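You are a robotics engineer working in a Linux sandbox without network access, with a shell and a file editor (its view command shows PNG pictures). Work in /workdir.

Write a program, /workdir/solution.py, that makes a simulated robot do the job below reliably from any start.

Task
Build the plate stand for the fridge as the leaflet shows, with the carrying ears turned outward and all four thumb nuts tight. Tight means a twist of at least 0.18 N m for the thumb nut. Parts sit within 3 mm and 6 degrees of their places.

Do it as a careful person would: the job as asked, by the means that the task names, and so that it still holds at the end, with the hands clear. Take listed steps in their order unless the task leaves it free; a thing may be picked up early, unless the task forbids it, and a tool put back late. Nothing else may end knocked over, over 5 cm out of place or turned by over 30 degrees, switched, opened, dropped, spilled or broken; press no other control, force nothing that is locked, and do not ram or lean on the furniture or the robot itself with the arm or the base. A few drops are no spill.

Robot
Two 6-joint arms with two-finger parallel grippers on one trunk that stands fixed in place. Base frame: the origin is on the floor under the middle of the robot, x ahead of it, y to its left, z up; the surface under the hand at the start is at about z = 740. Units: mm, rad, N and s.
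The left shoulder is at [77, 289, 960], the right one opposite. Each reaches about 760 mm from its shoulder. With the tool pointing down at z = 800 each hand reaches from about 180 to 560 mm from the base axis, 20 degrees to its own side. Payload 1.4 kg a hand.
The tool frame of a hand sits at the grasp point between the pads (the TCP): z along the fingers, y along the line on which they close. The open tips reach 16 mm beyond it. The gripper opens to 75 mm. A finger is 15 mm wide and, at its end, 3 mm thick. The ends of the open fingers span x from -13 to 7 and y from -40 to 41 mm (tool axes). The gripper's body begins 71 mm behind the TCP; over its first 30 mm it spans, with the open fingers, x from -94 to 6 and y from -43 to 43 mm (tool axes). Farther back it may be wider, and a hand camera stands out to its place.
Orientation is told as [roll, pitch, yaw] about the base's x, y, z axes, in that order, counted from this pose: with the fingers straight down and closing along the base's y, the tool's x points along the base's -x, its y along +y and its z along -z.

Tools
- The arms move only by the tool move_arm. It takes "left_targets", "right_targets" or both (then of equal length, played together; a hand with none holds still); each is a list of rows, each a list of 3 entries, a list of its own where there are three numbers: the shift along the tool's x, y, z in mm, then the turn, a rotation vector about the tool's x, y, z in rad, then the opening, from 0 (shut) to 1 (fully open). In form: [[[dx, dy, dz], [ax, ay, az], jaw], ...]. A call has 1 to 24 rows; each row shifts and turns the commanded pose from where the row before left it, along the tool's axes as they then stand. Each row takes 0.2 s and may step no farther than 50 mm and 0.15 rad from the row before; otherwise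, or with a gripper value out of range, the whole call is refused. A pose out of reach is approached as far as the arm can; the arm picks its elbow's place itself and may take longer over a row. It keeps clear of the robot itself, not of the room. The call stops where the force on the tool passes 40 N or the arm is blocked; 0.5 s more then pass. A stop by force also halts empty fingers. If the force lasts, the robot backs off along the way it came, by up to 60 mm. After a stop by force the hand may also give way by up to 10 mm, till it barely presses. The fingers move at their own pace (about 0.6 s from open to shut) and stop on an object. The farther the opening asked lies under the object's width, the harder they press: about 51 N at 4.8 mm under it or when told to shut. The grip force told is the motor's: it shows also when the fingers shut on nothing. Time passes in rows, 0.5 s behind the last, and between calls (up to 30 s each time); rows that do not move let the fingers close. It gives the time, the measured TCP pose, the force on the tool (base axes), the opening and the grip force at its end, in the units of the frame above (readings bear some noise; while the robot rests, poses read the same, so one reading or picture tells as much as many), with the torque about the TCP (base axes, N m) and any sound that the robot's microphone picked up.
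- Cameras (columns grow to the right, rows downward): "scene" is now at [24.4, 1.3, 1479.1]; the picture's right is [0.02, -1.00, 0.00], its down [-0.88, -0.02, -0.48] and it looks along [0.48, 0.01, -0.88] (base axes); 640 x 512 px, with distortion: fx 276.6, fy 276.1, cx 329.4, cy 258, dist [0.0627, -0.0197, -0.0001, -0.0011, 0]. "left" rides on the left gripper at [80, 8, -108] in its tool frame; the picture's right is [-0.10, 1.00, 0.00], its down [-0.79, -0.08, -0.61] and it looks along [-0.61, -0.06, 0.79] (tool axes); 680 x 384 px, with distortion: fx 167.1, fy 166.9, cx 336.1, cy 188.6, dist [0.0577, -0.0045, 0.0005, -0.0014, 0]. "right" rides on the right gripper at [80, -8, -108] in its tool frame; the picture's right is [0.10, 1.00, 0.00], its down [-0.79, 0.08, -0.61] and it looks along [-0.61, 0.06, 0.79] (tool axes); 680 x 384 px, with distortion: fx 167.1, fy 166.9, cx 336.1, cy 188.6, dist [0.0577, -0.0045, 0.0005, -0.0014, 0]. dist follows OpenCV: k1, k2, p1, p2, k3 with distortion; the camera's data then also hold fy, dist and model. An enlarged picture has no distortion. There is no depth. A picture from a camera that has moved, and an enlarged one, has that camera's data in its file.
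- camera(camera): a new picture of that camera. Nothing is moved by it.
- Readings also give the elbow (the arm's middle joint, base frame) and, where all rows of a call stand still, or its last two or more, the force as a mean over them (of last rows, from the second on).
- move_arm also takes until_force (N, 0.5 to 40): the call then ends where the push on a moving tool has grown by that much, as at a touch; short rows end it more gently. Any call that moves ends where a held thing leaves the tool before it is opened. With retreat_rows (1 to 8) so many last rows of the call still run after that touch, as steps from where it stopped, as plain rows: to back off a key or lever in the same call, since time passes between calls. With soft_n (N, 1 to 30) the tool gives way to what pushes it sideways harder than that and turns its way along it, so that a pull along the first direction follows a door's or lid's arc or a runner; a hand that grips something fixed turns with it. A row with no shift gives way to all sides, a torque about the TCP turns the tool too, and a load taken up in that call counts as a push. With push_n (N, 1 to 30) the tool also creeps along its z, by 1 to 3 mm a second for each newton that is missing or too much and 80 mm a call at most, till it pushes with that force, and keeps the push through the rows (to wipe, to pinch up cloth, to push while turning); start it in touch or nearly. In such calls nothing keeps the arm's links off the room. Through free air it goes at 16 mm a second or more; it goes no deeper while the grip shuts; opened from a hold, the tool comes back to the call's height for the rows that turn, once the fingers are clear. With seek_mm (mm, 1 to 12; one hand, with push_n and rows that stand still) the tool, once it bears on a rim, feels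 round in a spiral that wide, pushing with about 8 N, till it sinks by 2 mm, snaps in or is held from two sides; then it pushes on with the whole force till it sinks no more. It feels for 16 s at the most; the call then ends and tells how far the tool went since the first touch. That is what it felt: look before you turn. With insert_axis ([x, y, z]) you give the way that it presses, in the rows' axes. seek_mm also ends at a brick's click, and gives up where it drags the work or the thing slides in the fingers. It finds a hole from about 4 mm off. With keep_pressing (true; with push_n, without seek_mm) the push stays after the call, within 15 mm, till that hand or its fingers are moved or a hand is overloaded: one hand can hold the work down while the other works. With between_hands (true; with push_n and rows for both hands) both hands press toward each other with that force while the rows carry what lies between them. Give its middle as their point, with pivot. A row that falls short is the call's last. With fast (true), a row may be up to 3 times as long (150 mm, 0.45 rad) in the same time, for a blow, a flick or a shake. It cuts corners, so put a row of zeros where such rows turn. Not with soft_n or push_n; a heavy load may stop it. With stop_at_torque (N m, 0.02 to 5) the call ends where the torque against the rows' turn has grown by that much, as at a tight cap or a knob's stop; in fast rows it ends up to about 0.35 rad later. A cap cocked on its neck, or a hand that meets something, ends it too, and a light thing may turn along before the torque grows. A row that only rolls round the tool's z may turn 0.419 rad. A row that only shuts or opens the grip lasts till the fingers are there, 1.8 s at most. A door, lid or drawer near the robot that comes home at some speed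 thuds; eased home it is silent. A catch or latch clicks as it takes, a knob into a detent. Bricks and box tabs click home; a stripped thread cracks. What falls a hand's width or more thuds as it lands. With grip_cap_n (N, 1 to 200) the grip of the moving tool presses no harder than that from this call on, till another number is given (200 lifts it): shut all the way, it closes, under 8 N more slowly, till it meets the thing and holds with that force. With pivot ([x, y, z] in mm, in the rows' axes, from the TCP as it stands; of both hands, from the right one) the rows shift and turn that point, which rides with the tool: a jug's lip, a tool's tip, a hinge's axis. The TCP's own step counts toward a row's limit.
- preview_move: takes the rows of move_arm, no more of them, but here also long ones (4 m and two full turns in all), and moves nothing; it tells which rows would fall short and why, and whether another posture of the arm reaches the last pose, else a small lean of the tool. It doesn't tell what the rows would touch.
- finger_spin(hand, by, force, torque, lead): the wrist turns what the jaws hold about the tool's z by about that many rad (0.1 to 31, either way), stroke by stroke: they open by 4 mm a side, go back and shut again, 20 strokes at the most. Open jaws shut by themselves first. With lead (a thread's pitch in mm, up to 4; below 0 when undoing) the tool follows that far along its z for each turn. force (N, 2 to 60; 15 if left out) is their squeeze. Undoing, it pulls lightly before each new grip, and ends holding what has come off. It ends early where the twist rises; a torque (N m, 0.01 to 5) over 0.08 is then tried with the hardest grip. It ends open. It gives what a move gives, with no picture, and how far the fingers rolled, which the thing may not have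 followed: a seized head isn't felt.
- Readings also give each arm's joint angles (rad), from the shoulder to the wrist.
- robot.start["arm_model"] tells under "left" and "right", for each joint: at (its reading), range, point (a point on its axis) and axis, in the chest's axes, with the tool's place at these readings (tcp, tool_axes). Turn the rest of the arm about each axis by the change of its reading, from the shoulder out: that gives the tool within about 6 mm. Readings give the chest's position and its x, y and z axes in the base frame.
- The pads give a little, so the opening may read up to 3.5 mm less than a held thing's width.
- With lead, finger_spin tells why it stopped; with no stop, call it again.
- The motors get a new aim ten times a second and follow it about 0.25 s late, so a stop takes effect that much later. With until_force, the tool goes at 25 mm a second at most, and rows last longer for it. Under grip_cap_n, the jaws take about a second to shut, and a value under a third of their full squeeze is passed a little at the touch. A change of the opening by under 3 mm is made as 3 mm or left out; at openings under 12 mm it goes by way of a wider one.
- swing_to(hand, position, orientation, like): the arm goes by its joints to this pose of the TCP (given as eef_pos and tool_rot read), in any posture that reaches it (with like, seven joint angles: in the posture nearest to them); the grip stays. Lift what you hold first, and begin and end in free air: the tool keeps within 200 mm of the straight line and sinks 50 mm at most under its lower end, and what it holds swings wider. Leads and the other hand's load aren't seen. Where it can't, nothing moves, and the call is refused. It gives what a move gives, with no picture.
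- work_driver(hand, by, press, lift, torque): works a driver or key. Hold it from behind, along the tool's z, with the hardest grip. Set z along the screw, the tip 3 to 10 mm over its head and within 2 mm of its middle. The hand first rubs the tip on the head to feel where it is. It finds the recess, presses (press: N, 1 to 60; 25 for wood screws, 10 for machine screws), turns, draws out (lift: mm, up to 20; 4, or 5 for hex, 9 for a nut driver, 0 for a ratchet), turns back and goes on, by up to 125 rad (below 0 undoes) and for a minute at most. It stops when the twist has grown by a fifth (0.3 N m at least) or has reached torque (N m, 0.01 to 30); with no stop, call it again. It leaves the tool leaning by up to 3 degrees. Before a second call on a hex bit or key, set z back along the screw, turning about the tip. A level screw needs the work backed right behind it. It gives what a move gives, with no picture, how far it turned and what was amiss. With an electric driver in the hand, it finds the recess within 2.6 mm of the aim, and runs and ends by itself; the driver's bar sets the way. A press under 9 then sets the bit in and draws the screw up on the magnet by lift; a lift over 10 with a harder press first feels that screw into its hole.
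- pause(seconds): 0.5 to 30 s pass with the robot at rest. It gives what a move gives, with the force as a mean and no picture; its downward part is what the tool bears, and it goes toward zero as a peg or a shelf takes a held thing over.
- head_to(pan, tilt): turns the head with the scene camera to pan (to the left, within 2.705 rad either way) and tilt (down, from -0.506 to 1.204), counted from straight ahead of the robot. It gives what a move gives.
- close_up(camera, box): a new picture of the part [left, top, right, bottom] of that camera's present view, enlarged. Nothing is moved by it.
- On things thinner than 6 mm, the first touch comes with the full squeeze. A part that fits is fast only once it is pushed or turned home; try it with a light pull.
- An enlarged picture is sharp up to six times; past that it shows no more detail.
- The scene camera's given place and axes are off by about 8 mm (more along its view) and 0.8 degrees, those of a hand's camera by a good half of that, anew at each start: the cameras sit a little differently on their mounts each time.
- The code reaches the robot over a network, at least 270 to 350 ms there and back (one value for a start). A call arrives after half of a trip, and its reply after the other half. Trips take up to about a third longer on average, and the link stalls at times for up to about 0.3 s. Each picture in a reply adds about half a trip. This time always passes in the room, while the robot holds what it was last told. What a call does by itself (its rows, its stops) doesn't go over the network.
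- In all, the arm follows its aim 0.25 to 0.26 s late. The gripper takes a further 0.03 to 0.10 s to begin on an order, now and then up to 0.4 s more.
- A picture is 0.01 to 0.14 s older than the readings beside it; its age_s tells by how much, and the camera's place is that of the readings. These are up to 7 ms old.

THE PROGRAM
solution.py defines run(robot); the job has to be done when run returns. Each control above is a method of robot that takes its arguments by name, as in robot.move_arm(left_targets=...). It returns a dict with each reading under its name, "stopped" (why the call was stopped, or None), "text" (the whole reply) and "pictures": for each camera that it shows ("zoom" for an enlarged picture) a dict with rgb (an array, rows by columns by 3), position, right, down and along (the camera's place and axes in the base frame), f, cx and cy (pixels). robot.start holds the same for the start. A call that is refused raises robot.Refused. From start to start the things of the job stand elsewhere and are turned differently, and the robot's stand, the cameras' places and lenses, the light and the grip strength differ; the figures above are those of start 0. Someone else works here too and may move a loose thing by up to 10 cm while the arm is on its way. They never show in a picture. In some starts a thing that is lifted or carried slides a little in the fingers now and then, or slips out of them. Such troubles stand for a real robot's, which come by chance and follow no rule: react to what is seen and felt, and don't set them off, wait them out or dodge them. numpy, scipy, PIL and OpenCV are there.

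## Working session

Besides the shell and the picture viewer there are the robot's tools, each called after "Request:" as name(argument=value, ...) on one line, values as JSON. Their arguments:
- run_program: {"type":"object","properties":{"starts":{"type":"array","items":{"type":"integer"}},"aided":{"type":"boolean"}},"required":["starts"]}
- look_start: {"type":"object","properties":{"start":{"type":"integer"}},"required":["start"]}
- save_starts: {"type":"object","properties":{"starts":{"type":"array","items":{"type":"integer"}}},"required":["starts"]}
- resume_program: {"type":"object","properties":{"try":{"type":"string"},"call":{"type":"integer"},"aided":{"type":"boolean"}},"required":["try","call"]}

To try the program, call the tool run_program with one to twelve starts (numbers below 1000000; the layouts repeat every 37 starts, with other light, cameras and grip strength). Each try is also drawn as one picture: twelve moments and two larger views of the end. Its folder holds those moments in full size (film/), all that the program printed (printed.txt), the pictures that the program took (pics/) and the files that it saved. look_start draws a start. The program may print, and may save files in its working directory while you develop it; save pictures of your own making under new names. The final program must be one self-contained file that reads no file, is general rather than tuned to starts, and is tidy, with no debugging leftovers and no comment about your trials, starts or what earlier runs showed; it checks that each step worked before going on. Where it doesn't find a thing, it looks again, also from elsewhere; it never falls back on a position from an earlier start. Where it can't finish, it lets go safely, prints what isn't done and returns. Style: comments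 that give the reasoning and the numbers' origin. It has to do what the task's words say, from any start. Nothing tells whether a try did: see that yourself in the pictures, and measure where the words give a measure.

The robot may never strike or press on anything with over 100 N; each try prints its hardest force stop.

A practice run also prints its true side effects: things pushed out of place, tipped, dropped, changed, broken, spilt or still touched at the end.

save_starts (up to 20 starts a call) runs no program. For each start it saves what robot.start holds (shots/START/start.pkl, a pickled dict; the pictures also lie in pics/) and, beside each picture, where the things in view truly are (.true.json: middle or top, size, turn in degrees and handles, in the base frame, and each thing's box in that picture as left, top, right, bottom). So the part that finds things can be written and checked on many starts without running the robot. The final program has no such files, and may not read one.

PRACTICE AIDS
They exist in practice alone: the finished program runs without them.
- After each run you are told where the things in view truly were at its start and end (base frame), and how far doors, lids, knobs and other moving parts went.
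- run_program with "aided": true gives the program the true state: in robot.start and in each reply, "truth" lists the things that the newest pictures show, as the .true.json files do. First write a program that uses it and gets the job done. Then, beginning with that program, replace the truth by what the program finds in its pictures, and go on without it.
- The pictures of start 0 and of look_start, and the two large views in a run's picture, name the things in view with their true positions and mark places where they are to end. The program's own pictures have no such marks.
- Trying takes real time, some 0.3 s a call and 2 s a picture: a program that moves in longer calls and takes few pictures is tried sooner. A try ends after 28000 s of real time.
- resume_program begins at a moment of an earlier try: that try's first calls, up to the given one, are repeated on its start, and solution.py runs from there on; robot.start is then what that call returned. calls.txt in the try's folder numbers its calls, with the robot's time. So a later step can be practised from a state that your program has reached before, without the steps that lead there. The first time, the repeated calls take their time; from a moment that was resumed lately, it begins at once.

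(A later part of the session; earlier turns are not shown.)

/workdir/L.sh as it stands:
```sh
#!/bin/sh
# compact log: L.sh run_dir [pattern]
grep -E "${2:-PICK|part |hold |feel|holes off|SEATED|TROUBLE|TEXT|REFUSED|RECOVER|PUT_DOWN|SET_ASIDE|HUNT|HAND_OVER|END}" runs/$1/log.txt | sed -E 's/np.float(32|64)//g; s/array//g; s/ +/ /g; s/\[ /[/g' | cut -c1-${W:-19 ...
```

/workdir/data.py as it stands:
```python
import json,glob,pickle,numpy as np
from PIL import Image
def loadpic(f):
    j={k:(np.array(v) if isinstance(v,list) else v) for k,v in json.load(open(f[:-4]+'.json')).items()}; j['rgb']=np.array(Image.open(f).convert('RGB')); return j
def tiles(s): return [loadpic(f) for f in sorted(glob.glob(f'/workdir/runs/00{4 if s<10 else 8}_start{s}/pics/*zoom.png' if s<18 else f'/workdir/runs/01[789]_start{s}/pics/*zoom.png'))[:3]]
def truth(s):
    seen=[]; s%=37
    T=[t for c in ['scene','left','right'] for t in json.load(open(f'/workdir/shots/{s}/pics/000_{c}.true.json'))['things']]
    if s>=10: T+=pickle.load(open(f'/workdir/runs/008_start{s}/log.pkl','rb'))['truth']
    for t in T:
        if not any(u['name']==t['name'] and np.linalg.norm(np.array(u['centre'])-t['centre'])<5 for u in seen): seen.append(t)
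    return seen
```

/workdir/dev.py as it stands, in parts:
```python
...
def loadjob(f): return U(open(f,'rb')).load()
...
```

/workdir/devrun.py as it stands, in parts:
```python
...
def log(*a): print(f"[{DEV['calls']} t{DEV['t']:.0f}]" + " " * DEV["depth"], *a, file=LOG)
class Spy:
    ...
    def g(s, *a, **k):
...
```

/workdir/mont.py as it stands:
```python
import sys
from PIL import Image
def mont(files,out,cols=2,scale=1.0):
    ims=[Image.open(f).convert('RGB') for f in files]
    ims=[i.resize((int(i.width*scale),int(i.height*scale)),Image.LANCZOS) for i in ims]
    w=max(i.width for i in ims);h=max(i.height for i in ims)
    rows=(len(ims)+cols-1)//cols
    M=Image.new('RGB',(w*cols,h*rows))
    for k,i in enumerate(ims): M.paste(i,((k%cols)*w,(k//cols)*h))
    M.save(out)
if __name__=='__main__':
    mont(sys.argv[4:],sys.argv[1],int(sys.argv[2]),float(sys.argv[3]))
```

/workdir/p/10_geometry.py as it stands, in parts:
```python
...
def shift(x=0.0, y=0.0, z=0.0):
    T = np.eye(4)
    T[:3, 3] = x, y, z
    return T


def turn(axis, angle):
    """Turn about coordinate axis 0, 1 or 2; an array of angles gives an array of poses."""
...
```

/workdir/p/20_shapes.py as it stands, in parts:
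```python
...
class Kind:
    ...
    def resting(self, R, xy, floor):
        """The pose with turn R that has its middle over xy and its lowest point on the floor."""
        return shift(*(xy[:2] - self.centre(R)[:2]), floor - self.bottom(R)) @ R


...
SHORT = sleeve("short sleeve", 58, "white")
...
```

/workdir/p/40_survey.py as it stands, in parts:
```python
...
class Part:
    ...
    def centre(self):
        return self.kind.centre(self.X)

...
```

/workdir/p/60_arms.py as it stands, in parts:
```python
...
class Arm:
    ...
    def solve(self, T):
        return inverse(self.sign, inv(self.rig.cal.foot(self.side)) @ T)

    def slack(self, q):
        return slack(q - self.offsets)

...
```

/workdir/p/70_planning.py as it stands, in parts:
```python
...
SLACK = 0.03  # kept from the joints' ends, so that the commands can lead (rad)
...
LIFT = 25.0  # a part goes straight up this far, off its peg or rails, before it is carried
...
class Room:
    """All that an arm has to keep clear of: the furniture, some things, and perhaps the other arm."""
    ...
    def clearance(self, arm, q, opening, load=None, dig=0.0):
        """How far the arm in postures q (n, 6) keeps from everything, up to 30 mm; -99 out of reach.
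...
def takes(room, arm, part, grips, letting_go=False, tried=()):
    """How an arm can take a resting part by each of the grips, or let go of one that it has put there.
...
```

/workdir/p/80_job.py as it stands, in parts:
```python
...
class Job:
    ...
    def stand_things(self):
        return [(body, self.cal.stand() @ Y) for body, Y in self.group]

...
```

Request:
run_program(starts=[24,25])

```text
start 24: the program ran to its end; ended at 2358 s after 858 calls; force stops 0; side effects: none; picture: runs/026_start24/film.png
truly, at the start (base frame, mm): plate stand base middle [360.0, -62.0, 836.0], turned 5.0 degrees; plate ring middle [264.0, -353.0, 755.0], turned -170.0 degrees; plate bar middle [321.0, 317.0, 762.0], turned -84.0 degrees; plate bar middle [375.0, 322.0, 762.0], turned -84.0 degrees; plate bar middle [429.0, 328.0, 762.0], turned -84.0 degrees; plate bar middle [568.0, 356.0, 751.0], turned 45.0 degrees; carrying ear middle [228.0, 380.0, 764.0], turned -84.0 degrees; carrying ear middle [243.0, 237.0, 764.0], turned -84.0 degrees; short sleeve middle [420.0, -278.0, 777.0], turned -87.0 degrees; long sleeve middle [485.0, -249.0, 787.0], turned -90.0 degrees; short sleeve middle [505.0, -179.0, 769.0], turned -108.0 degrees; long sleeve middle [485.0, -303.0, 787.0], turned -90.0 degrees; short sleeve middle [441.0, -393.0, 777.0], turned 21.0 degrees; long sleeve middle [485.0, -357.0, 787.0], turned -90.0 degrees; short sleeve middle [613.0, -391.0, 769.0], turned 146.0 degrees; long sleeve middle [485.0, -411.0, 787.0], turned -90.0 degrees
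truly, at the end (base frame, mm): plate stand base middle [294.0, -8.0, 836.0], turned -86.0 degrees; plate ring middle [294.0, -7.0, 765.0], turned -157.0 degrees; plate bar middle [340.0, -5.0, 822.0], turned 94.0 degrees; plate bar middle [249.0, -10.0, 822.0], turned 94.0 degrees; plate bar middle [250.0, -10.0, 910.0], turned 94.0 degrees; plate bar middle [340.0, -5.0, 910.0], turned 94.0 degrees; carrying ear middle [302.0, -138.0, 922.0], turned 3.0 degrees; carrying ear middle [286.0, 121.0, 922.0], turned -177.0 degrees; short sleeve middle [256.0, -130.0, 787.0], turned 95.0 degrees; long sleeve middle [332.0, 115.0, 865.0], turned -72.0 degrees; short sleeve middle [347.0, -124.0, 787.0], turned 61.0 degrees; long sleeve middle [257.0, -130.0, 865.0], turned -72.0 degrees; short sleeve middle [241.0, 109.0, 787.0], turned 87.0 degrees; long sleeve middle [241.0, 110.0, 865.0], turned 2.0 degrees; short sleeve middle [331.0, 115.0, 787.0], turned 161.0 degrees; long sleeve middle [347.0, -124.0, 865.0], turned -72.0 degrees
A thumb nut is tight, with a twist of 0.29 N m or more.
A thumb nut is tight, with a twist of 0.28 N m or more.
A thumb nut is tight, with a twist of 0.29 N m or more.
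A thumb nut is tight, with a twist of 0.31 N m or more.
The plate stand is built, and its four thumb nuts are tight.

start 25: the program ran to its end; ended at 1122 s after 340 calls; force stops 0; side effects: none; picture: runs/026_start25/film.png
truly, at the start (base frame, mm): plate stand base middle [490.0, 101.0, 836.0], turned 19.0 degrees; plate ring middle [355.0, -250.0, 755.0], turned -90.0 degrees; plate bar middle [428.0, 385.0, 762.0], turned -90.0 degrees; plate bar middle [482.0, 385.0, 762.0], turned -90.0 degrees; plate bar middle [536.0, 385.0, 762.0], turned -90.0 degrees; plate bar middle [624.0, 366.0, 755.0], turned 96.0 degrees; carrying ear middle [342.0, 457.0, 764.0], turned -90.0 degrees; carrying ear middle [342.0, 313.0, 764.0], turned -90.0 degrees; short sleeve middle [754.0, -187.0, 769.0], turned 24.0 degrees; long sleeve middle [585.0, -149.0, 787.0], turned -90.0 degrees; short sleeve middle [655.0, -196.0, 748.0], turned -98.0 degrees; long sleeve middle [585.0, -203.0, 787.0], turned -90.0 degrees; short sleeve middle [525.0, -257.0, 777.0], turned -90.0 degrees; long sleeve middle [585.0, -257.0, 787.0], turned -90.0 degrees; short sleeve middle [766.0, -235.0, 769.0], turned 155.0 degrees; long sleeve middle [585.0, -311.0, 787.0], turned -90.0 degrees
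truly, at the end (base frame, mm): plate stand base middle [318.0, 36.0, 836.0], turned 90.0 degrees; plate ring middle [318.0, 35.0, 765.0], turned -45.0 degrees; plate bar middle [428.0, 385.0, 762.0], turned -90.0 degrees; plate bar middle [482.0, 385.0, 762.0], turned -90.0 degrees; plate bar middle [536.0, 385.0, 762.0], turned -90.0 degrees; plate bar middle [624.0, 366.0, 755.0], turned 96.0 degrees; carrying ear middle [342.0, 457.0, 764.0], turned -90.0 degrees; carrying ear middle [342.0, 313.0, 764.0], turned -90.0 degrees; short sleeve middle [272.0, 156.0, 787.0], turned 124.0 degrees; long sleeve middle [585.0, -149.0, 787.0], turned -90.0 degrees; short sleeve middle [655.0, -196.0, 748.0], turned -98.0 degrees; long sleeve middle [461.0, -160.0, 787.0], turned 126.0 degrees; short sleeve middle [273.0, -84.0, 787.0], turned 95.0 degrees; long sleeve middle [256.0, -183.0, 779.0], turned -91.0 degrees; short sleeve middle [364.0, -84.0, 787.0], turned -130.0 degrees; long sleeve middle [585.0, -311.0, 787.0], turned -90.0 degrees
Not finished, as the short sleeve gets no nearer to its place. Still to fit: 1 x short sleeve, 2 x bar, 4 x long sleeve, 2 x bar, 2 x ear, 4 x thumb nut.
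```

```bash
cd /workdir; W=150 ./L.sh 026_start24 "TROUBLE|REFUSED|END|Traceback|HAND_OVER|SEATED NOT|HUNT|SET_ASIDE|PUT_DOWN|PICK|thud|stopped" ; echo; W=260 ./L.sh 026_start25 "TROUBLE|REFUSED|END|Traceback|HAND_OVER|SEATED NOT|SET_ASIDE|PUT_DOWN|PICK|CLOSER.*sh|survey|part |thud" | head -70
```

```text
[51 t144] PICK right ring [269.62 -357.2 755.45]
[72 t203] PICK right short sleeve [512.7 -184.98 769.18]
[95 t262] PICK right short sleeve [426.94 -283.62 777.17]
[118 t316] PICK right short sleeve [447.11 -399.16 777.18]
[139 t360] PICK right short sleeve [618.72 -398.36 769.28]
[173 t426] PICK left bar [386.08 317.29 761.75]
[181 t457] TEXT move_arm time: 457.2 | left_eef_pos: [427.0, 347.8, 913.1] | left_contact_force: [-1.1, -0.5, -1.7] | left_wrist_torque: [0.01, -0.03,
[181 t457] TROUBLE in travel a move was stopped: stopped in row 5 (left hand): the held thing left the tool; the commanded pose is now the measured on
[187 t464] PICK left bar [332.44 312.59 761.47]
[210 t533] PICK left bar [442.57 336.51 763.7 ]
[218 t552] PUT_DOWN
[225 t586] PICK right bar [460. 20. 745.5]
[248 t638] PICK right long sleeve [491.34 -309.44 786.79]
[269 t688] PICK right long sleeve [490.39 -417.64 786.83]
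[290 t737] PICK right long sleeve [489.82 -364.05 786.24]
[315 t788] PICK right long sleeve [490.83 -257.42 785.4 ]
[340 t838] PICK left bar [439.21 321.67 761.8 ]
[363 t901] PICK left bar [580.55 349.42 747.65]
[372 t926] TEXT move_arm time: 926.4 | left_eef_pos: [431.1, 245.5, 1016.2] | left_contact_force: [-0.4, 0.4, -0.1] | left_wrist_torque: [0.01, -0.01,
[372 t926] TROUBLE in travel a move was stopped: stopped in row 16 (left hand): the held thing left the tool; the commanded pose is now the measured o
[378 t932] PICK left bar [429.7 291.99 761.57]
[385 t970] HAND_OVER
[413 t1032] PICK left ear [254.28 233.8 761.09]
[436 t1085] PICK left ear [240.98 377.32 761.18]
[443 t1107] PUT_DOWN
[450 t1127] PICK right ear [470. 80. 747.75]
[478 t1187] PICK right thumb nut [345.14 -238.84 755.96]
[535 t1353] PICK right thumb nut [381.98 -459.36 748.45]
[545 t1377] TEXT move_arm time: 1376.7 | left_eef_pos: [325.2, 402.0, 1155.7] | left_contact_force: [-0.4, -0.3, 0.7] | left_wrist_torque: [0.0, -0.01
[545 t1377] TROUBLE in travel a move was stopped: stopped in row 23 (right hand): the held thing left the tool; the commanded pose is now the measured
[551 t1384] PICK right thumb nut [371.46 -369.33 755.84]
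[605 t1543] PICK left thumb nut [248.77 -212.08 751.07]
[615 t1586] TROUBLE in pick the thumb nut can't be taken as it lies [0.87]
[620 t1598] PICK right thumb nut [249.57 -215.79 749.86]
[630 t1666] PUT_DOWN
[631 t1676] TEXT move_arm time: 1676.5 | left_eef_pos: [323.7, 399.4, 1155.8] | left_contact_force: [1.5, -0.1, -0.7] | left_wrist_torque: [-0.01, 0.0
[631 t1676] TROUBLE in travel a move was stopped: stopped in row 10 (right hand): the held thing left the tool; the commanded pose is now the measured
[637 t1683] PICK right thumb nut [498.03 -182.17 753.29]
[648 t1736] PUT_DOWN
[655 t1757] PICK left thumb nut [460. 20. 747.5]
[658 t1767] TROUBLE in pick the thumb nut can't be taken as it lies [0.87 0.86 0.89 0.64 0.69]
[664 t1776] PICK right thumb nut [455.66 -315.75 761.48]
[671 t1820] PUT_DOWN
[677 t1837] PICK left thumb nut [460. 120. 747.5]
[680 t1858] TROUBLE in pick the thumb nut can't be taken as it lies [0.36 0.89 0.52 0.61 0.45]
[684 t1864] PICK right thumb nut [465.48 18.48 747.35]
[691 t1910] HAND_OVER
[768 t2128] PICK right thumb nut [458.54 111.7 746.17]
[779 t2155] HAND_OVER
[858 t2356] END cpu 921 326 pics

[8 t11] survey [487.94 88.19] 19 [('ri', 351, -263, 755, 0, 0.86), ('sh', 522, -270, 777, 1, 0.96), ('sh', 651, -209, 750, 92, 0.85), ('sh', 752, -201, 769, 1, 0.8), ('ba', 533, 371, 761, 0, 0.98), ('ba', 425, 371, 761, 0, 0.98), ('ba', 479, 371, 761, 0, 0.98)
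[29 t83] survey [492.69 100.96] 19 [('ri', 356, -250, 755, 0, 0.87), ('sh', 527, -258, 777, 1, 0.94), ('sh', 649, -194, 758, 94, 0.85), ('sh', 757, -188, 769, 1, 0.62), ('sh', 651, -209, 750, 92, 0.48), ('ba', 430, 384, 761, 0, 0.98), ('ba', 538, 384, 761, 0, 
[49 t150] survey [320.31 36.38] 90 [('ri', 356, -249, 755, 0, 0.86), ('sh', 526, -257, 777, 1, 0.93), ('sh', 655, -196, 750, 93, 0.85), ('sh', 756, -188, 769, 1, 0.57), ('ba', 538, 384, 761, 0, 0.98), ('ba', 431, 384, 761, 0, 0.97), ('ba', 618, 360, 764, 3, 0.
[49 t150] PICK right ring [356.31 -249.89 755.17]
[51 t183] part ring [352.24 -251.36 752.13] moved [-4.08 -1.48 -3.04] tilt 1 0.77 
[70 t218] PICK right short sleeve [526.92 -257.56 777.23]
[73 t238] part short sleeve [524.06 -260.51 776.9 ] moved [-2.87 -2.94 -0.33] tilt 1 0.96 
[97 t284] survey [320.28 36.06] 90 [('sh', 655, -196, 750, 92, 0.85), ('sh', 756, -187, 769, 0, 0.51), ('ba', 431, 384, 761, 0, 0.98), ('ba', 538, 384, 761, 0, 0.98), ('ba', 618, 360, 764, 3, 0.72), ('ba', 485, 384, 761, 0, 0.5), ('lo', 586, -257, 786, 1, 0.89
[99 t311] CLOSER [655.69 -196.65 750.64] [('sh', 767, -235, 769, 2, 0.77), ('sh', 755, -188, 769, 1, 0.71)]
[99 t311] PICK right short sleeve [767.76 -235.73 769.22]
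[101 t328] part short sleeve [767.82 -235.79 770.01] moved [0.06 -0.05 0.79] tilt 1 0.96 
[101 t328] TROUBLE in pick the short sleeve can't be taken as it lies [0.97 0.96 0.96 0.33 0.36 0.14]
[105 t334] survey [320.25 36.12] 90 [('sh', 767, -235, 770, 1, 0.77), ('sh', 655, -196, 750, 93, 0.85), ('sh', 756, -187, 769, 1, 0.56), ('ba', 538, 384, 761, 0, 0.98), ('ba', 431, 384, 761, 0, 0.97), ('ba', 618, 360, 764, 3, 0.73), ('ba', 485, 384, 761, 0, 0.
[107 t363] CLOSER [756.03 -187.86 769.02] [('sh', 656, -197, 749, 89, 0.75)]
[125 t411] CLOSER [630. -320. 740.] [('sh', 765, -240, 769, 1, 0.89), ('sh', 652, -202, 751, 94, 0.83), ('sh', 752, -192, 769, 1, 0.76)]
[125 t411] SET_ASIDE
[125 t411] PICK right long sleeve [586.36 -257.52 786.88]
[127 t419] part long sleeve [587.23 -257.8 785.5 ] moved [0.87 -0.28 -1.39] tilt 1 0.97 
[132 t427] PUT_DOWN
[138 t441] PICK right short sleeve [765.24 -240.3 769.01]
[140 t457] part short sleeve [768.21 -239.71 770.74] moved [2.97 0.58 1.73] tilt 1 0.97 
[163 t501] survey [320.91 36.86] 90 [('sh', 652, -202, 751, 94, 0.83), ('sh', 756, -191, 770, 1, 0.48), ('ba', 431, 385, 761, 0, 0.98), ('ba', 539, 385, 761, 0, 0.98), ('ba', 619, 361, 764, 3, 0.71), ('ba', 485, 385, 761, 0, 0.5), ('lo', 587, -310, 786, 1, 0.9
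[167 t539] CLOSER [756.25 -191.81 770.39] [('sh', 656, -199, 750, 86, 0.71)]
[173 t554] CLOSER [485. 0. 740.] [('sh', 656, -199, 750, 86, 0.71)]
[177 t567] CLOSER [200. -160. 740.] [('sh', 656, -199, 750, 86, 0.71)]
[180 t576] CLOSER [630. -160. 740.] [('sh', 754, -191, 769, 0, 0.89)]
[182 t582] CLOSER [656.52 -199.54 750.24] [('sh', 758, -191, 770, 1, 0.9)]
[184 t588] CLOSER [340. 0. 740.] [('sh', 758, -191, 770, 1, 0.9)]
[186 t594] CLOSER [200. -320. 740.] [('sh', 758, -191, 770, 1, 0.9)]
[188 t601] CLOSER [630. -320. 740.] [('sh', 754, -192, 769, 1, 0.81)]
[191 t610] CLOSER [485. 160. 740.] [('sh', 754, -192, 769, 1, 0.81)]
[193 t615] CLOSER [340. 160. 740.] [('sh', 754, -192, 769, 1, 0.81)]
[196 t627] CLOSER [485. -160. 740.] [('sh', 754, -192, 769, 1, 0.81)]
[198 t631] CLOSER [340. -160. 740.] [('sh', 754, -192, 769, 1, 0.81)]
[201 t642] CLOSER [630. 0. 740.] [('sh', 760, -189, 771, 1, 0.85)]
[201 t642] SET_ASIDE
[201 t642] PICK right long sleeve [587.24 -202.45 786.86]
[206 t660] part long sleeve [585.18 -204.57 786.09] moved [-2.06 -2.12 -0.78] tilt 1 0.97 
[211 t669] PUT_DOWN
[218 t688] PICK right short sleeve [760.63 -189.56 771.43]
[221 t699] part short sleeve [756.32 -189.97 770.96] moved [-4.3 -0.41 -0.47] tilt 3 0.93 
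[230 t717] TROUBLE in seat the base has been moved [0.77 0.77 0.78]
[234 t724] survey [320.86 36.78] 90 [('ba', 539, 385, 761, 0, 0.98), ('ba', 431, 385, 761, 0, 0.97), ('ba', 618, 361, 764, 3, 0.71), ('ba', 485, 385, 761, 0, 0.54), ('lo', 586, -310, 786, 1, 0.9), ('lo', 463, -159, 786, 1, 0.86), ('lo', 587, -148, 786, 1, 0.86
[234 t724] PUT_DOWN
[240 t765] PICK left short sleeve [480. 0. 769.]
[243 t781] part short sleeve [480.98 -1.89 770.21] moved [0.98 -1.89 1.21] tilt 0 0.95 
[266 t824] survey [321.09 36.9 ] 90 [('ba', 432, 385, 761, 0, 0.98), ('ba', 539, 385, 762, 0, 0.98), ('ba', 630, 368, 751, 3, 0.73), ('ba', 778, -398, 745, 179, 0.51), ('lo', 586, -310, 786, 1, 0.9), ('lo', 463, -159, 786, 1, 0.88), ('lo', 587, -148, 786, 1, 0
[278 t891] CLOSER [340. 0. 740.] [('sh', 233, 123, 769, 2, 0.76)]
[278 t891] PICK left short sleeve [233.26 123.14 769.31]
[281 t906] TROUBLE in see_part the short sleeve isn't where it was [0.54 0.41 0.26 0.17 0.14]
[285 t913] survey [321.09 36.91] 90 [('ba', 431, 385, 761, 0, 0.98), ('ba', 539, 385, 762, 0, 0.98), ('ba', 630, 367, 751, 3, 0.72), ('ba', 778, -398, 745, 179, 0.48), ('lo', 586, -310, 786, 1, 0.9), ('lo', 463, -159, 786, 0, 0.86), ('lo', 587, -148, 786, 1, 0
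[336 t1115] TROUBLE GIVE UP the short sleeve gets no nearer to its place
[340 t1120] survey [321.11 36.92] 90 [('ba', 539, 385, 761, 0, 0.98), ('ba', 431, 385, 761, 0, 0.97), ('ba', 630, 367, 751, 3, 0.72), ('ba', 485, 385, 761, 0, 0.53), ('lo', 586, -310, 786, 1, 0.94), ('lo', 463, -159, 786, 1, 0.88), ('lo', 587, -148, 786, 1, 0.
[340 t1120] END cpu 460 133 pics
```

View /workdir/runs/026_start25/film.png

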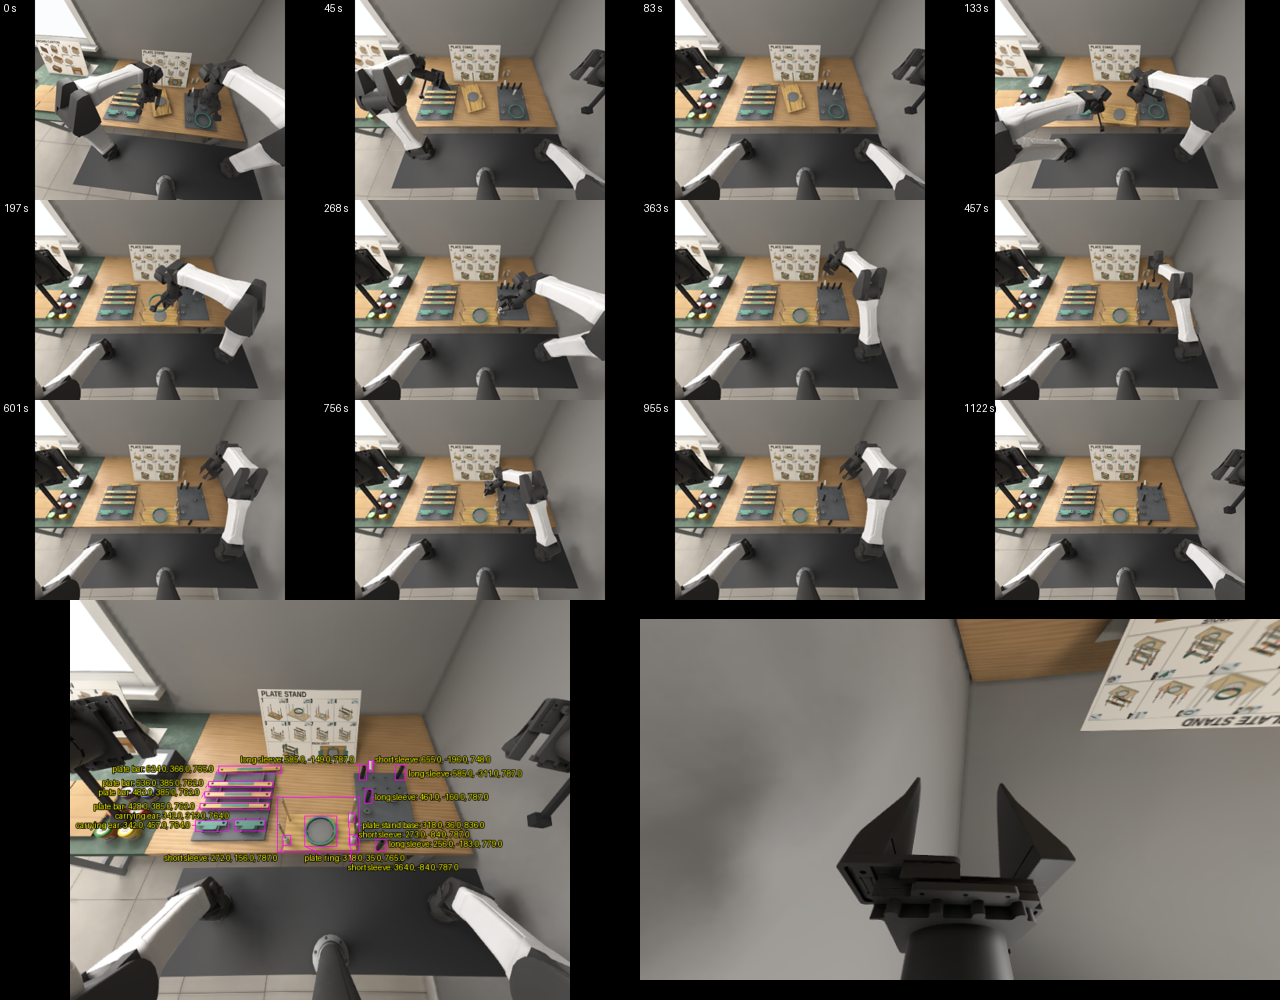

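```bash
cd /workdir; python3 - <<'E'
import os,glob,time
for r in sorted(glob.glob('runs/02[0-6]_*')):
    fs=sorted(glob.glob(r+'/ov/*.jpg'))
    if not fs: continue
    T=[(int(os.path.basename(f)[:4]),os.path.getmtime(f)) for f in fs]
    f=lambda t: time.strftime('%H:%M',time.gmtime(t))
    marks=[next(((c,f(t)) for c,t in T if c>=k),None) for k in (0,100,200,300,400,600,800)]
    print(r[5:],[m for m in marks if m],(T[-1][0],f(T[-1][1])),'film',f(os.path.getmtime(r+'/film.png')) if os.path.exists(r+'/film.png') else None)
E
nproc; uptime; ps aux --sort=-%cpu | head -5 | cut -c1-150
```

```text
023_start13 [(8, '17:58')] (44, '18:02') film 00:00
023_start14 [(8, '17:58')] (44, '18:02') film 00:00
023_start56 [(8, '17:58')] (50, '18:02') film 00:00
024_start20 [(8, '18:06'), (103, '18:15'), (203, '18:23'), (301, '18:32'), (403, '18:41'), (600, '19:19')] (772, '19:43') film 00:00
024_start21 [(8, '18:06'), (101, '18:15'), (201, '18:24'), (302, '18:32')] (315, '18:33') film 00:00
024_start22 [(8, '18:06'), (100, '18:14'), (201, '18:23'), (301, '18:32')] (399, '18:44') film 00:00
024_start23 [(8, '18:06'), (103, '18:14'), (200, '18:22'), (302, '18:31'), (404, '18:43')] (523, '19:03') film 00:00
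026_start24 [(8, '20:05'), (103, '20:13'), (200, '20:20'), (301, '20:29'), (400, '20:37'), (603, '21:09'), (800, '21:40')] (858, '21:50') film 00:00
026_start25 [(8, '20:05'), (101, '20:14'), (201, '20:22'), (302, '20:33')] (340, '20:36') film 00:00
2
 21:54:12 up 13:19,  0 users,  load average: 0.29, 0.21, 0.15
USER       PID %CPU %MEM    VSZ   RSS TTY      STAT START   TIME COMMAND
root     10371  0.2  0.0      0     0 ?        I    21:53   0:00 [kdamond.0]
root         1  0.1  0.3  64004 12688 ?        S<Ll 08:34   1:31 /process_api --firecracker-init --addr 0.0.0.0:2024 --max-ws-buffer-size 32768 --bloc
root        43  0.1  0.0      0     0 ?        SN   08:34   0:55 [khugepaged]
```

```bash
cd /workdir; python3 - <<'E'
import os,glob,time,collections
G=collections.defaultdict(list)
for r in sorted(glob.glob('runs/0*_*')):
    fs=sorted(glob.glob(r+'/ov/*.jpg')+glob.glob(r+'/log.*')+glob.glob(r+'/*.pkl'))
    if not fs: continue
    T=[os.path.getmtime(f) for f in fs if os.path.getmtime(f)>1e9]
    if T: G[r[5:8]].append((r[14:],min(T),max(T),len(open(r+'/calls.txt').readlines()) if os.path.exists(r+'/calls.txt') else 0))
f=lambda t: time.strftime('%H:%M',time.gmtime(t))
for k,v in G.items():
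    if len(v)>2: print(k,' '.join(f'{s}:{f(a)}-{f(b)}({n})' for s,a,b,n in v))
E
free -m; df -h /workdir | tail -1; du -sh runs
```

```text
005 0:09:01-09:01(268) 37:09:01-09:01(268) 9:09:01-09:01(268)
006 0:09:12-09:12(15) 111:09:13-09:13(32) 37:09:13-09:13(49) 74:09:12-09:12(28)
007 148:09:20-09:20(16) 185:09:20-09:20(16) 222:09:20-09:20(16) 259:09:20-09:20(17)
008 10:09:24-09:24(9) 11:09:22-09:22(9) 12:09:22-09:22(9) 13:09:24-09:24(9) 14:09:24-09:24(9) 15:09:22-09:22(9) 16:09:23-09:23(9) 17:09:23-09:23(9) 18:09:23-09:23(9) 19:09:22-09:22(9) 296:09:23-09:23(18)
009 0:11:01-11:01(10) 10:11:01-11:02(19) 3:11:01-11:07(85) 5:11:01-11:01(10)
012 0:11:28-11:47(203) 10:11:28-11:40(141) 3:11:28-11:48(243) 5:11:28-11:45(173)
013 0:12:10-12:43(260) 1:12:10-13:00(260) 3:12:10-12:36(330) 5:12:10-12:38(330)
014 11:13:13-13:13(7) 14:13:14-13:22(80) 17:13:13-13:13(7) 7:13:14-13:30(114)
015 11:13:38-13:52(190) 17:13:38-13:39(19) 3:13:38-13:54(190) 7:13:38-13:47(90)
016 11:14:19-14:31(139) 17:14:19-14:32(134) 3:14:19-14:30(123) 7:14:20-14:33(134)
017 12:14:47-16:32(768) 18:14:47-15:25(317) 19:14:47-15:34(528) 7:14:47-15:43(513)
018 37:16:42-16:42(8) 38:16:41-16:41(8) 39:16:42-16:42(8) 40:16:41-16:42(8) 41:16:41-16:42(8) 42:16:42-16:42(8) 43:16:41-16:42(10) 44:16:41-16:41(8) 45:16:41-16:42(8) 46:16:41-16:41(8) 47:16:42-16:42(8) 48:16:41-16:41(8)
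019 13:17:02-17:07(49) 14:17:02-17:06(50) 50:17:02-17:06(50) 56:17:02-17:08(71)
023 13:17:58-18:02(44) 14:17:58-18:02(44) 56:17:58-18:02(50)
024 20:18:06-19:43(772) 21:18:06-18:33(315) 22:18:06-18:45(401) 23:18:06-19:03(528)
               total        used        free      shared  buff/cache   available
Mem:            3984         337        3394          13         482        3647
Swap:              0           0           0
/dev/vda        252G  6.3G   75G   8% /
4.4G	runs
```

```bash
cd /workdir; export OMP_NUM_THREADS=1; R=runs/026_start25/ov; python3 mont.py tmp/m.png 3 0.62 $R/0099_closer.jpg $R/0107_closer.jpg $R/0167_closer.jpg $R/0180_closer.jpg $R/0182_closer.jpg $R/0188_closer.jpg $R/0201_closer.jpg $R/0278_closer.jpg $(ls $R/03*closer.jpg | head -1); W=120 ./L.sh 026_start25 "CLOSER" | tail -32 | awk '{printf "%s %s %s %s; ", $1,$4,$5,$7}'; awk -F'[][ ]' '$2>=221 && $2<=230' runs/026_start25/log.txt | sed -E 's/ +/ /g' | cut -c1-170; cat > t_25.py <<'E'
from dev import *
j=loadjob('runs/026_start25/st/266.pkl')
X=SHORT.resting(turn(2,np.radians(-98))@turn(1,np.pi/2),np.array([655,-196]),740); p=Part(SHORT,X)
for name,room in (('full',j.room()),('empty',Room(j.chart,j.stand_things()))):
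    c=takes(room,j.arms[1],p,SHORT.grips).cost; print(name,c)
print([(g.kind.name,g.centre.round()) for g in j.ghosts],j.chart.leaflet)
E
python3 t_25.py
```

```text
[182 [656.52 -199.54 [('sh',; [184 [340. 0. [('sh',; [186 [200. -320. [('sh',; [188 [630. -320. [('sh',; [191 [485. 160. [('sh',; [193 [340. 160. [('sh',; [196 [485. -160. [('sh',; [198 [340. -160. [('sh',; [201 [630. 0. [('sh',; [269 [485. 0. []; [273 [200. -160. []; [276 [630. -160. []; [278 [340. 0. [('sh',; [287 [200. -320. []; [289 [630. -320. []; [292 [485. 160. []; [294 [340. 160. []; [297 [485. -160. []; [299 [340. -160. []; [302 [630. 0. []; [305 [485. -320. []; [307 [340. -320. []; [311 [200. 0. []; [314 [630. 160. []; [317 [200. 160. []; [321 [200. -480. []; [323 [630. -480. []; [326 [485. 320. []; [328 [340. 320. []; [331 [485. -480. []; [333 [340. -480. []; [336 [630. 320. []; [221 t699] part short sleeve [ 756.32 -189.97 770.96] moved [-4.3 -0.41 -0.47] tilt 3 0.93 
[222 t702] straight [ 726.8 -197.6 806.09] off [0.91 0.07 2.05] 0.2 deg F [-4.6 -0.5 0.2]
[223 t704] straight [ 749.71 -191.48 789.86] off [ 0.47 -0.21 1.46] 0.5 deg F [-3.6 -0.4 1.2]
[225 t707] straight [ 749.71 -191.48 814.86] off [ -2.34 -2.94 -13.61] 0.9 deg F [-0.1 -0.8 -0.4]
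[226 t707] hold right 16.6 good 1.00 n 115 vs grip [-2.1 -0.46 -0.28 -0.25 2.44 0.4 ] 
[226 t707] picked pitch 58
[226 t707] SEAT
[228 t717] travel right [ 274.24 149.88 1003.46] off [-0.78 0.43 0.77]
[229 t717] hold right 16.6 good 0.99 n 118 vs grip [-2.58 0. 0.15 0.05 3.15 -0.08] 
[230 t717] stand right [0.77 0.77 0.78] local [-8.99 1.62 -2.73 0.14 -0.38 -0.13] 
[230 t717] holes off [-3.77 0.03] z [216.5] tilt 0.4 
[230 t717] TROUBLE in seat the base has been moved [0.77 0.77 0.78]
[230 t717] RECOVER
full [ inf  inf  inf  inf  inf  inf  inf  inf  inf 5.37  inf  inf  inf  inf  inf  inf  inf  inf  inf 7.94]
empty [ inf  inf  inf  inf  inf  inf  inf  inf 4.13 4.95  inf  inf  inf  inf  inf  inf  inf  inf 4.7  7.94]
[('short sleeve', array([ 768., -236.,  770.])), ('short sleeve', array([ 756., -188.,  769.])), ('short sleeve', array([ 756., -192.,  770.])), ('short sleeve', array([ 657., -200.,  750.]))] [[ 695. -135.]
 [ 695.  305.]]
```

View /workdir/tmp/m.png

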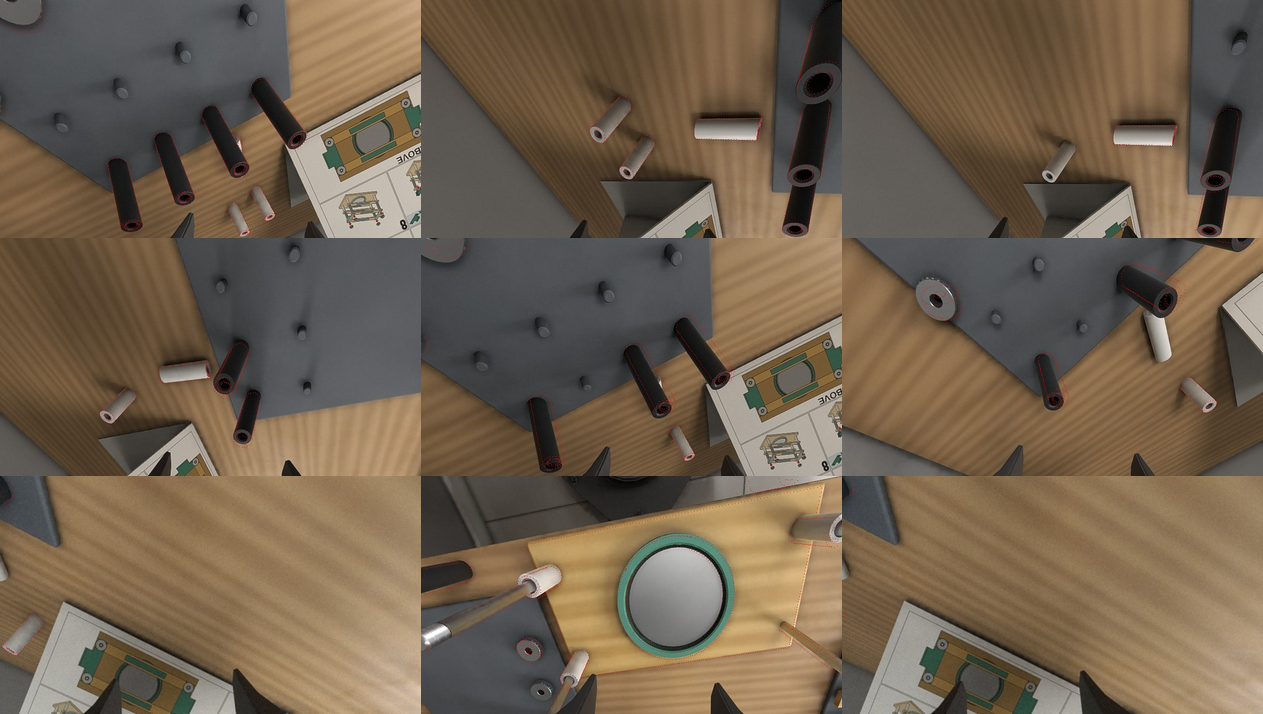

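```bash
cd /workdir; export OMP_NUM_THREADS=1; cat > t_25.py <<'E'
from dev import *
for st in (107,177,266):
  j=loadjob(f'runs/026_start25/st/{st}.pkl')
  p=[p for p in j.parts+j.ghosts if p.kind is SHORT and abs(p.centre[0]-655)<10][0]
  print(st,p.centre,p.X[:3,2])
  for name,room in (('full',j.room(without=p)),('empty',Room(j.chart,j.stand_things()))):
    c=takes(room,j.arms[1],p,SHORT.grips).cost; print(name,c[np.isfinite(c)],np.flatnonzero(np.isfinite(c)))
  arm=j.arms[1]; room=Room(j.chart,[])
  X=p.X@SHORT.same
  for g,grip in enumerate(SHORT.grips[:10]):
    T=X@grip.pose; q=arm.solve(T); s=arm.slack(q); c=room.clearance(arm,q,32,dig=9); k=c.argmax()
    print('  g',g,'best gap %.1f'%c[k],'reachable',(s>SLACK).sum(),T[k,:3,2],'lift ok',arm.slack(arm.solve(shift(z=LIFT)@T[k])))
E
python3 t_25.py; cat exp4.py | head -30; cat t_survey.py | head -40; grep -n "LOW\b.*=\|HIGH.*=" p/10*.py
```

```text
107 [ 656.35 -197.84  749.22] [ 0.99 -0.14  0.01]
full [] []
empty [] []
  g 0 best gap -37.9 reachable 12 [ 0.95  0.28 -0.1 ] lift ok 0.14720219548833446
  g 1 best gap -41.7 reachable 12 [ 0.94 -0.33 -0.04] lift ok 0.2822900908538717
  g 2 best gap -48.3 reachable 6 [ 0.99 -0.14  0.01] lift ok 0.07856180944904922
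  g 3 best gap -62.5 reachable 1 [ 0.92 -0.38 -0.06] lift ok 0.07219620816462458
  g 4 best gap -55.6 reachable 3 [ 0.81 -0.58  0.01] lift ok 0.06827764440204165
  g 5 best gap -51.9 reachable 2 [ 0.84  0.51 -0.16] lift ok 0.15895926715003417
  g 6 best gap -47.0 reachable 2 [ 0.74  0.65 -0.19] lift ok 0.11185875305680293
  g 7 best gap -99.0 reachable 0 [-0.49  0.07 -0.87] lift ok -1.0
  g 8 best gap -54.6 reachable 1 [0.39 0.92 0.  ] lift ok 0.1754566531188595
  g 9 best gap -99.0 reachable 0 [ 0.01 -0.   -1.  ] lift ok -1.0
177 [ 656.52 -199.54  750.24] [ 0.98 -0.17  0.06]
full [] []
empty [] []
  g 0 best gap -40.8 reachable 12 [ 0.97  0.25 -0.05] lift ok 0.06705772930880016
  g 1 best gap -48.3 reachable 11 [ 0.93 -0.36  0.01] lift ok 0.22188608318534397
  g 2 best gap -99.0 reachable 0 [-0.98  0.17 -0.06] lift ok -1.0
  g 3 best gap -99.0 reachable 0 [-0.93  0.16 -0.32] lift ok -1.0
  g 4 best gap -62.0 reachable 1 [ 0.8  -0.6  -0.07] lift ok 0.15595451360479307
  g 5 best gap -57.0 reachable 2 [ 0.87  0.48 -0.12] lift ok 0.08866167704017114
  g 6 best gap -52.3 reachable 1 [ 0.77  0.62 -0.16] lift ok 0.11281255038811455
  g 7 best gap -47.3 reachable 1 [ 0.65  0.74 -0.19] lift ok 0.040799734618876204
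  g 8 best gap -59.0 reachable 1 [0.42 0.91 0.02] lift ok 0.10552151886323902
  g 9 best gap -99.0 reachable 0 [ 0.06 -0.01 -1.  ] lift ok -1.0
266 [ 656.52 -199.54  750.24] [ 0.98 -0.17  0.06]
full [] []
empty [] []
  g 0 best gap -40.8 reachable 12 [ 0.97  0.25 -0.05] lift ok 0.06684811069392449
  g 1 best gap -48.3 reachable 11 [ 0.93 -0.36  0.01] lift ok 0.22114421324535627
  g 2 best gap -99.0 reachable 0 [-0.98  0.17 -0.06] lift ok -1.0
  g 3 best gap -99.0 reachable 0 [-0.93  0.16 -0.32] lift ok -1.0
  g 4 best gap -62.0 reachable 1 [ 0.8  -0.6  -0.07] lift ok 0.15623538622174227
  g 5 best gap -57.0 reachable 2 [ 0.87  0.48 -0.12] lift ok 0.08837695109940213
  g 6 best gap -52.3 reachable 1 [ 0.77  0.62 -0.16] lift ok 0.1125343907030838
  g 7 best gap -47.3 reachable 1 [ 0.65  0.74 -0.19] lift ok 0.04039059926673794
  g 8 best gap -59.0 reachable 1 [0.42 0.91 0.02] lift ok 0.10535179574034892
  g 9 best gap -99.0 reachable 0 [ 0.06 -0.01 -1.  ] lift ok -1.0


def experiment(start):
    def assemble(job):
        def move(part):
            job.set_aside(part, [])
        for _ in range(2):
            job.persist(job.survey)
            if start % 37 == 13:
                todo = [p for p in job.parts if p.kind is BAR and p.centre[0] > 640]
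                job.parts = [p for p in job.parts]
            elif start % 37 == 19:
                todo = [p for p in job.parts if p.kind is EAR and p.centre[0] < 230]
            else:
                todo = [p for p in job.parts if p.kind is NUT and 0.5 < tilt_of(p.X) < 2.6] or [p for p in job.parts if p.kind is NUT and p.centre[1] < -400]
            log("TEXT todo", [p.centre for p in todo])
            if not todo: return
            try: move(todo[0])
            except SETBACKS as e: log("TROUBLE", e); job.recover()
    Job.assemble = assemble
    DEV["cap"] = 80
exec(open('/workdir/dev.py').read())
NAMES={'plate ring':RING,'plate bar':BAR,'carrying ear':EAR,'short sleeve':SHORT,'long sleeve':LONG,'thumb nut':NUT}
out={}
for s in map(int,sys.argv[1:]):
    t0=time.time(); P=mosaic(tiles(s)); white=table_colour(P['rgb']); tr=truth(s)
    v=View(P,frame_of(P),white); f=find_stand(v,[])
    t=[t for t in tr if t['name']=='plate stand base'][0]; B=shift(*t['centre'][:2],TABLE)@turn(2,np.radians(t['yaw']))
    if angle_between(B,f.X)>1.5: B=B@turn(2,np.pi)
    C=B@inv(f.X); v=View(P,C@frame_of(P),white,[([PLATE],np.eye(4))]); t1=time.time()
    chart=Chart(v,[(STAND.body,B)]); parts=search(v,chart,B,[(STAND.body,B)],KIT)
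    chart=Chart(v,[(STAND.body,B)]+[p.thing for p in parts]); cv2.imwrite(f'tmp/ch{s}.png',np.uint8(np.dstack([chart.table*90,chart.mats*120,chart.clutter*255]))[::-1,::-1])
    print(s,'%.0fs'%(time.time()-t1),None if chart.leaflet is None else chart.leaflet.round().ravel()[:2],'min',[round(min([p.good for p in parts if p.kind is k],default=0),2) for k in KIT])
    for n,k in NAMES.items():
        mine=[p for p in parts if p.kind is k]; T=[t for t in tr if t['name']==n]; txt=''; bad=len(mine)!=KIT[k]
        for p in mine:
            d=[p.centre-t['centre'] for t in T]; d=min(d,key=norm) if d else np.ones(3)*99
            txt+=' | %.2f T%d '%(p.good,np.degrees(tilt_of(p.X)))+('%.0f,%.0f,%.0f'%tuple(d) if norm(d)<25 else '@%.0f,%.0f'%tuple(p.centre[:2]))
            bad|=p.good<.6 or (k is not NUT and norm(d)>16) or (k is EAR and tilt_of(p.X)>1)
        if bad: print('  ','!!' if len(mine)!=KIT[k] else '  ',k.name[:5],txt)
    cv2.imwrite(f'tmp/sv{s}.png',draw(v,[(STAND.body,B)]+[p.thing for p in parts],col=(0,0,255)))
    pickle.dump((B,[(p.kind.name,p.X,p.good) for p in parts],chart.__dict__),open(f'tmp/sv{s}.pkl','wb'))
96:LOW = np.array([-2.583, -1.536, 0.035, -1.536, 0.035, -2.059])
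97:HIGH = np.array([3.019, 2.059, 3.054, 1.536, 3.107, 2.059])
```

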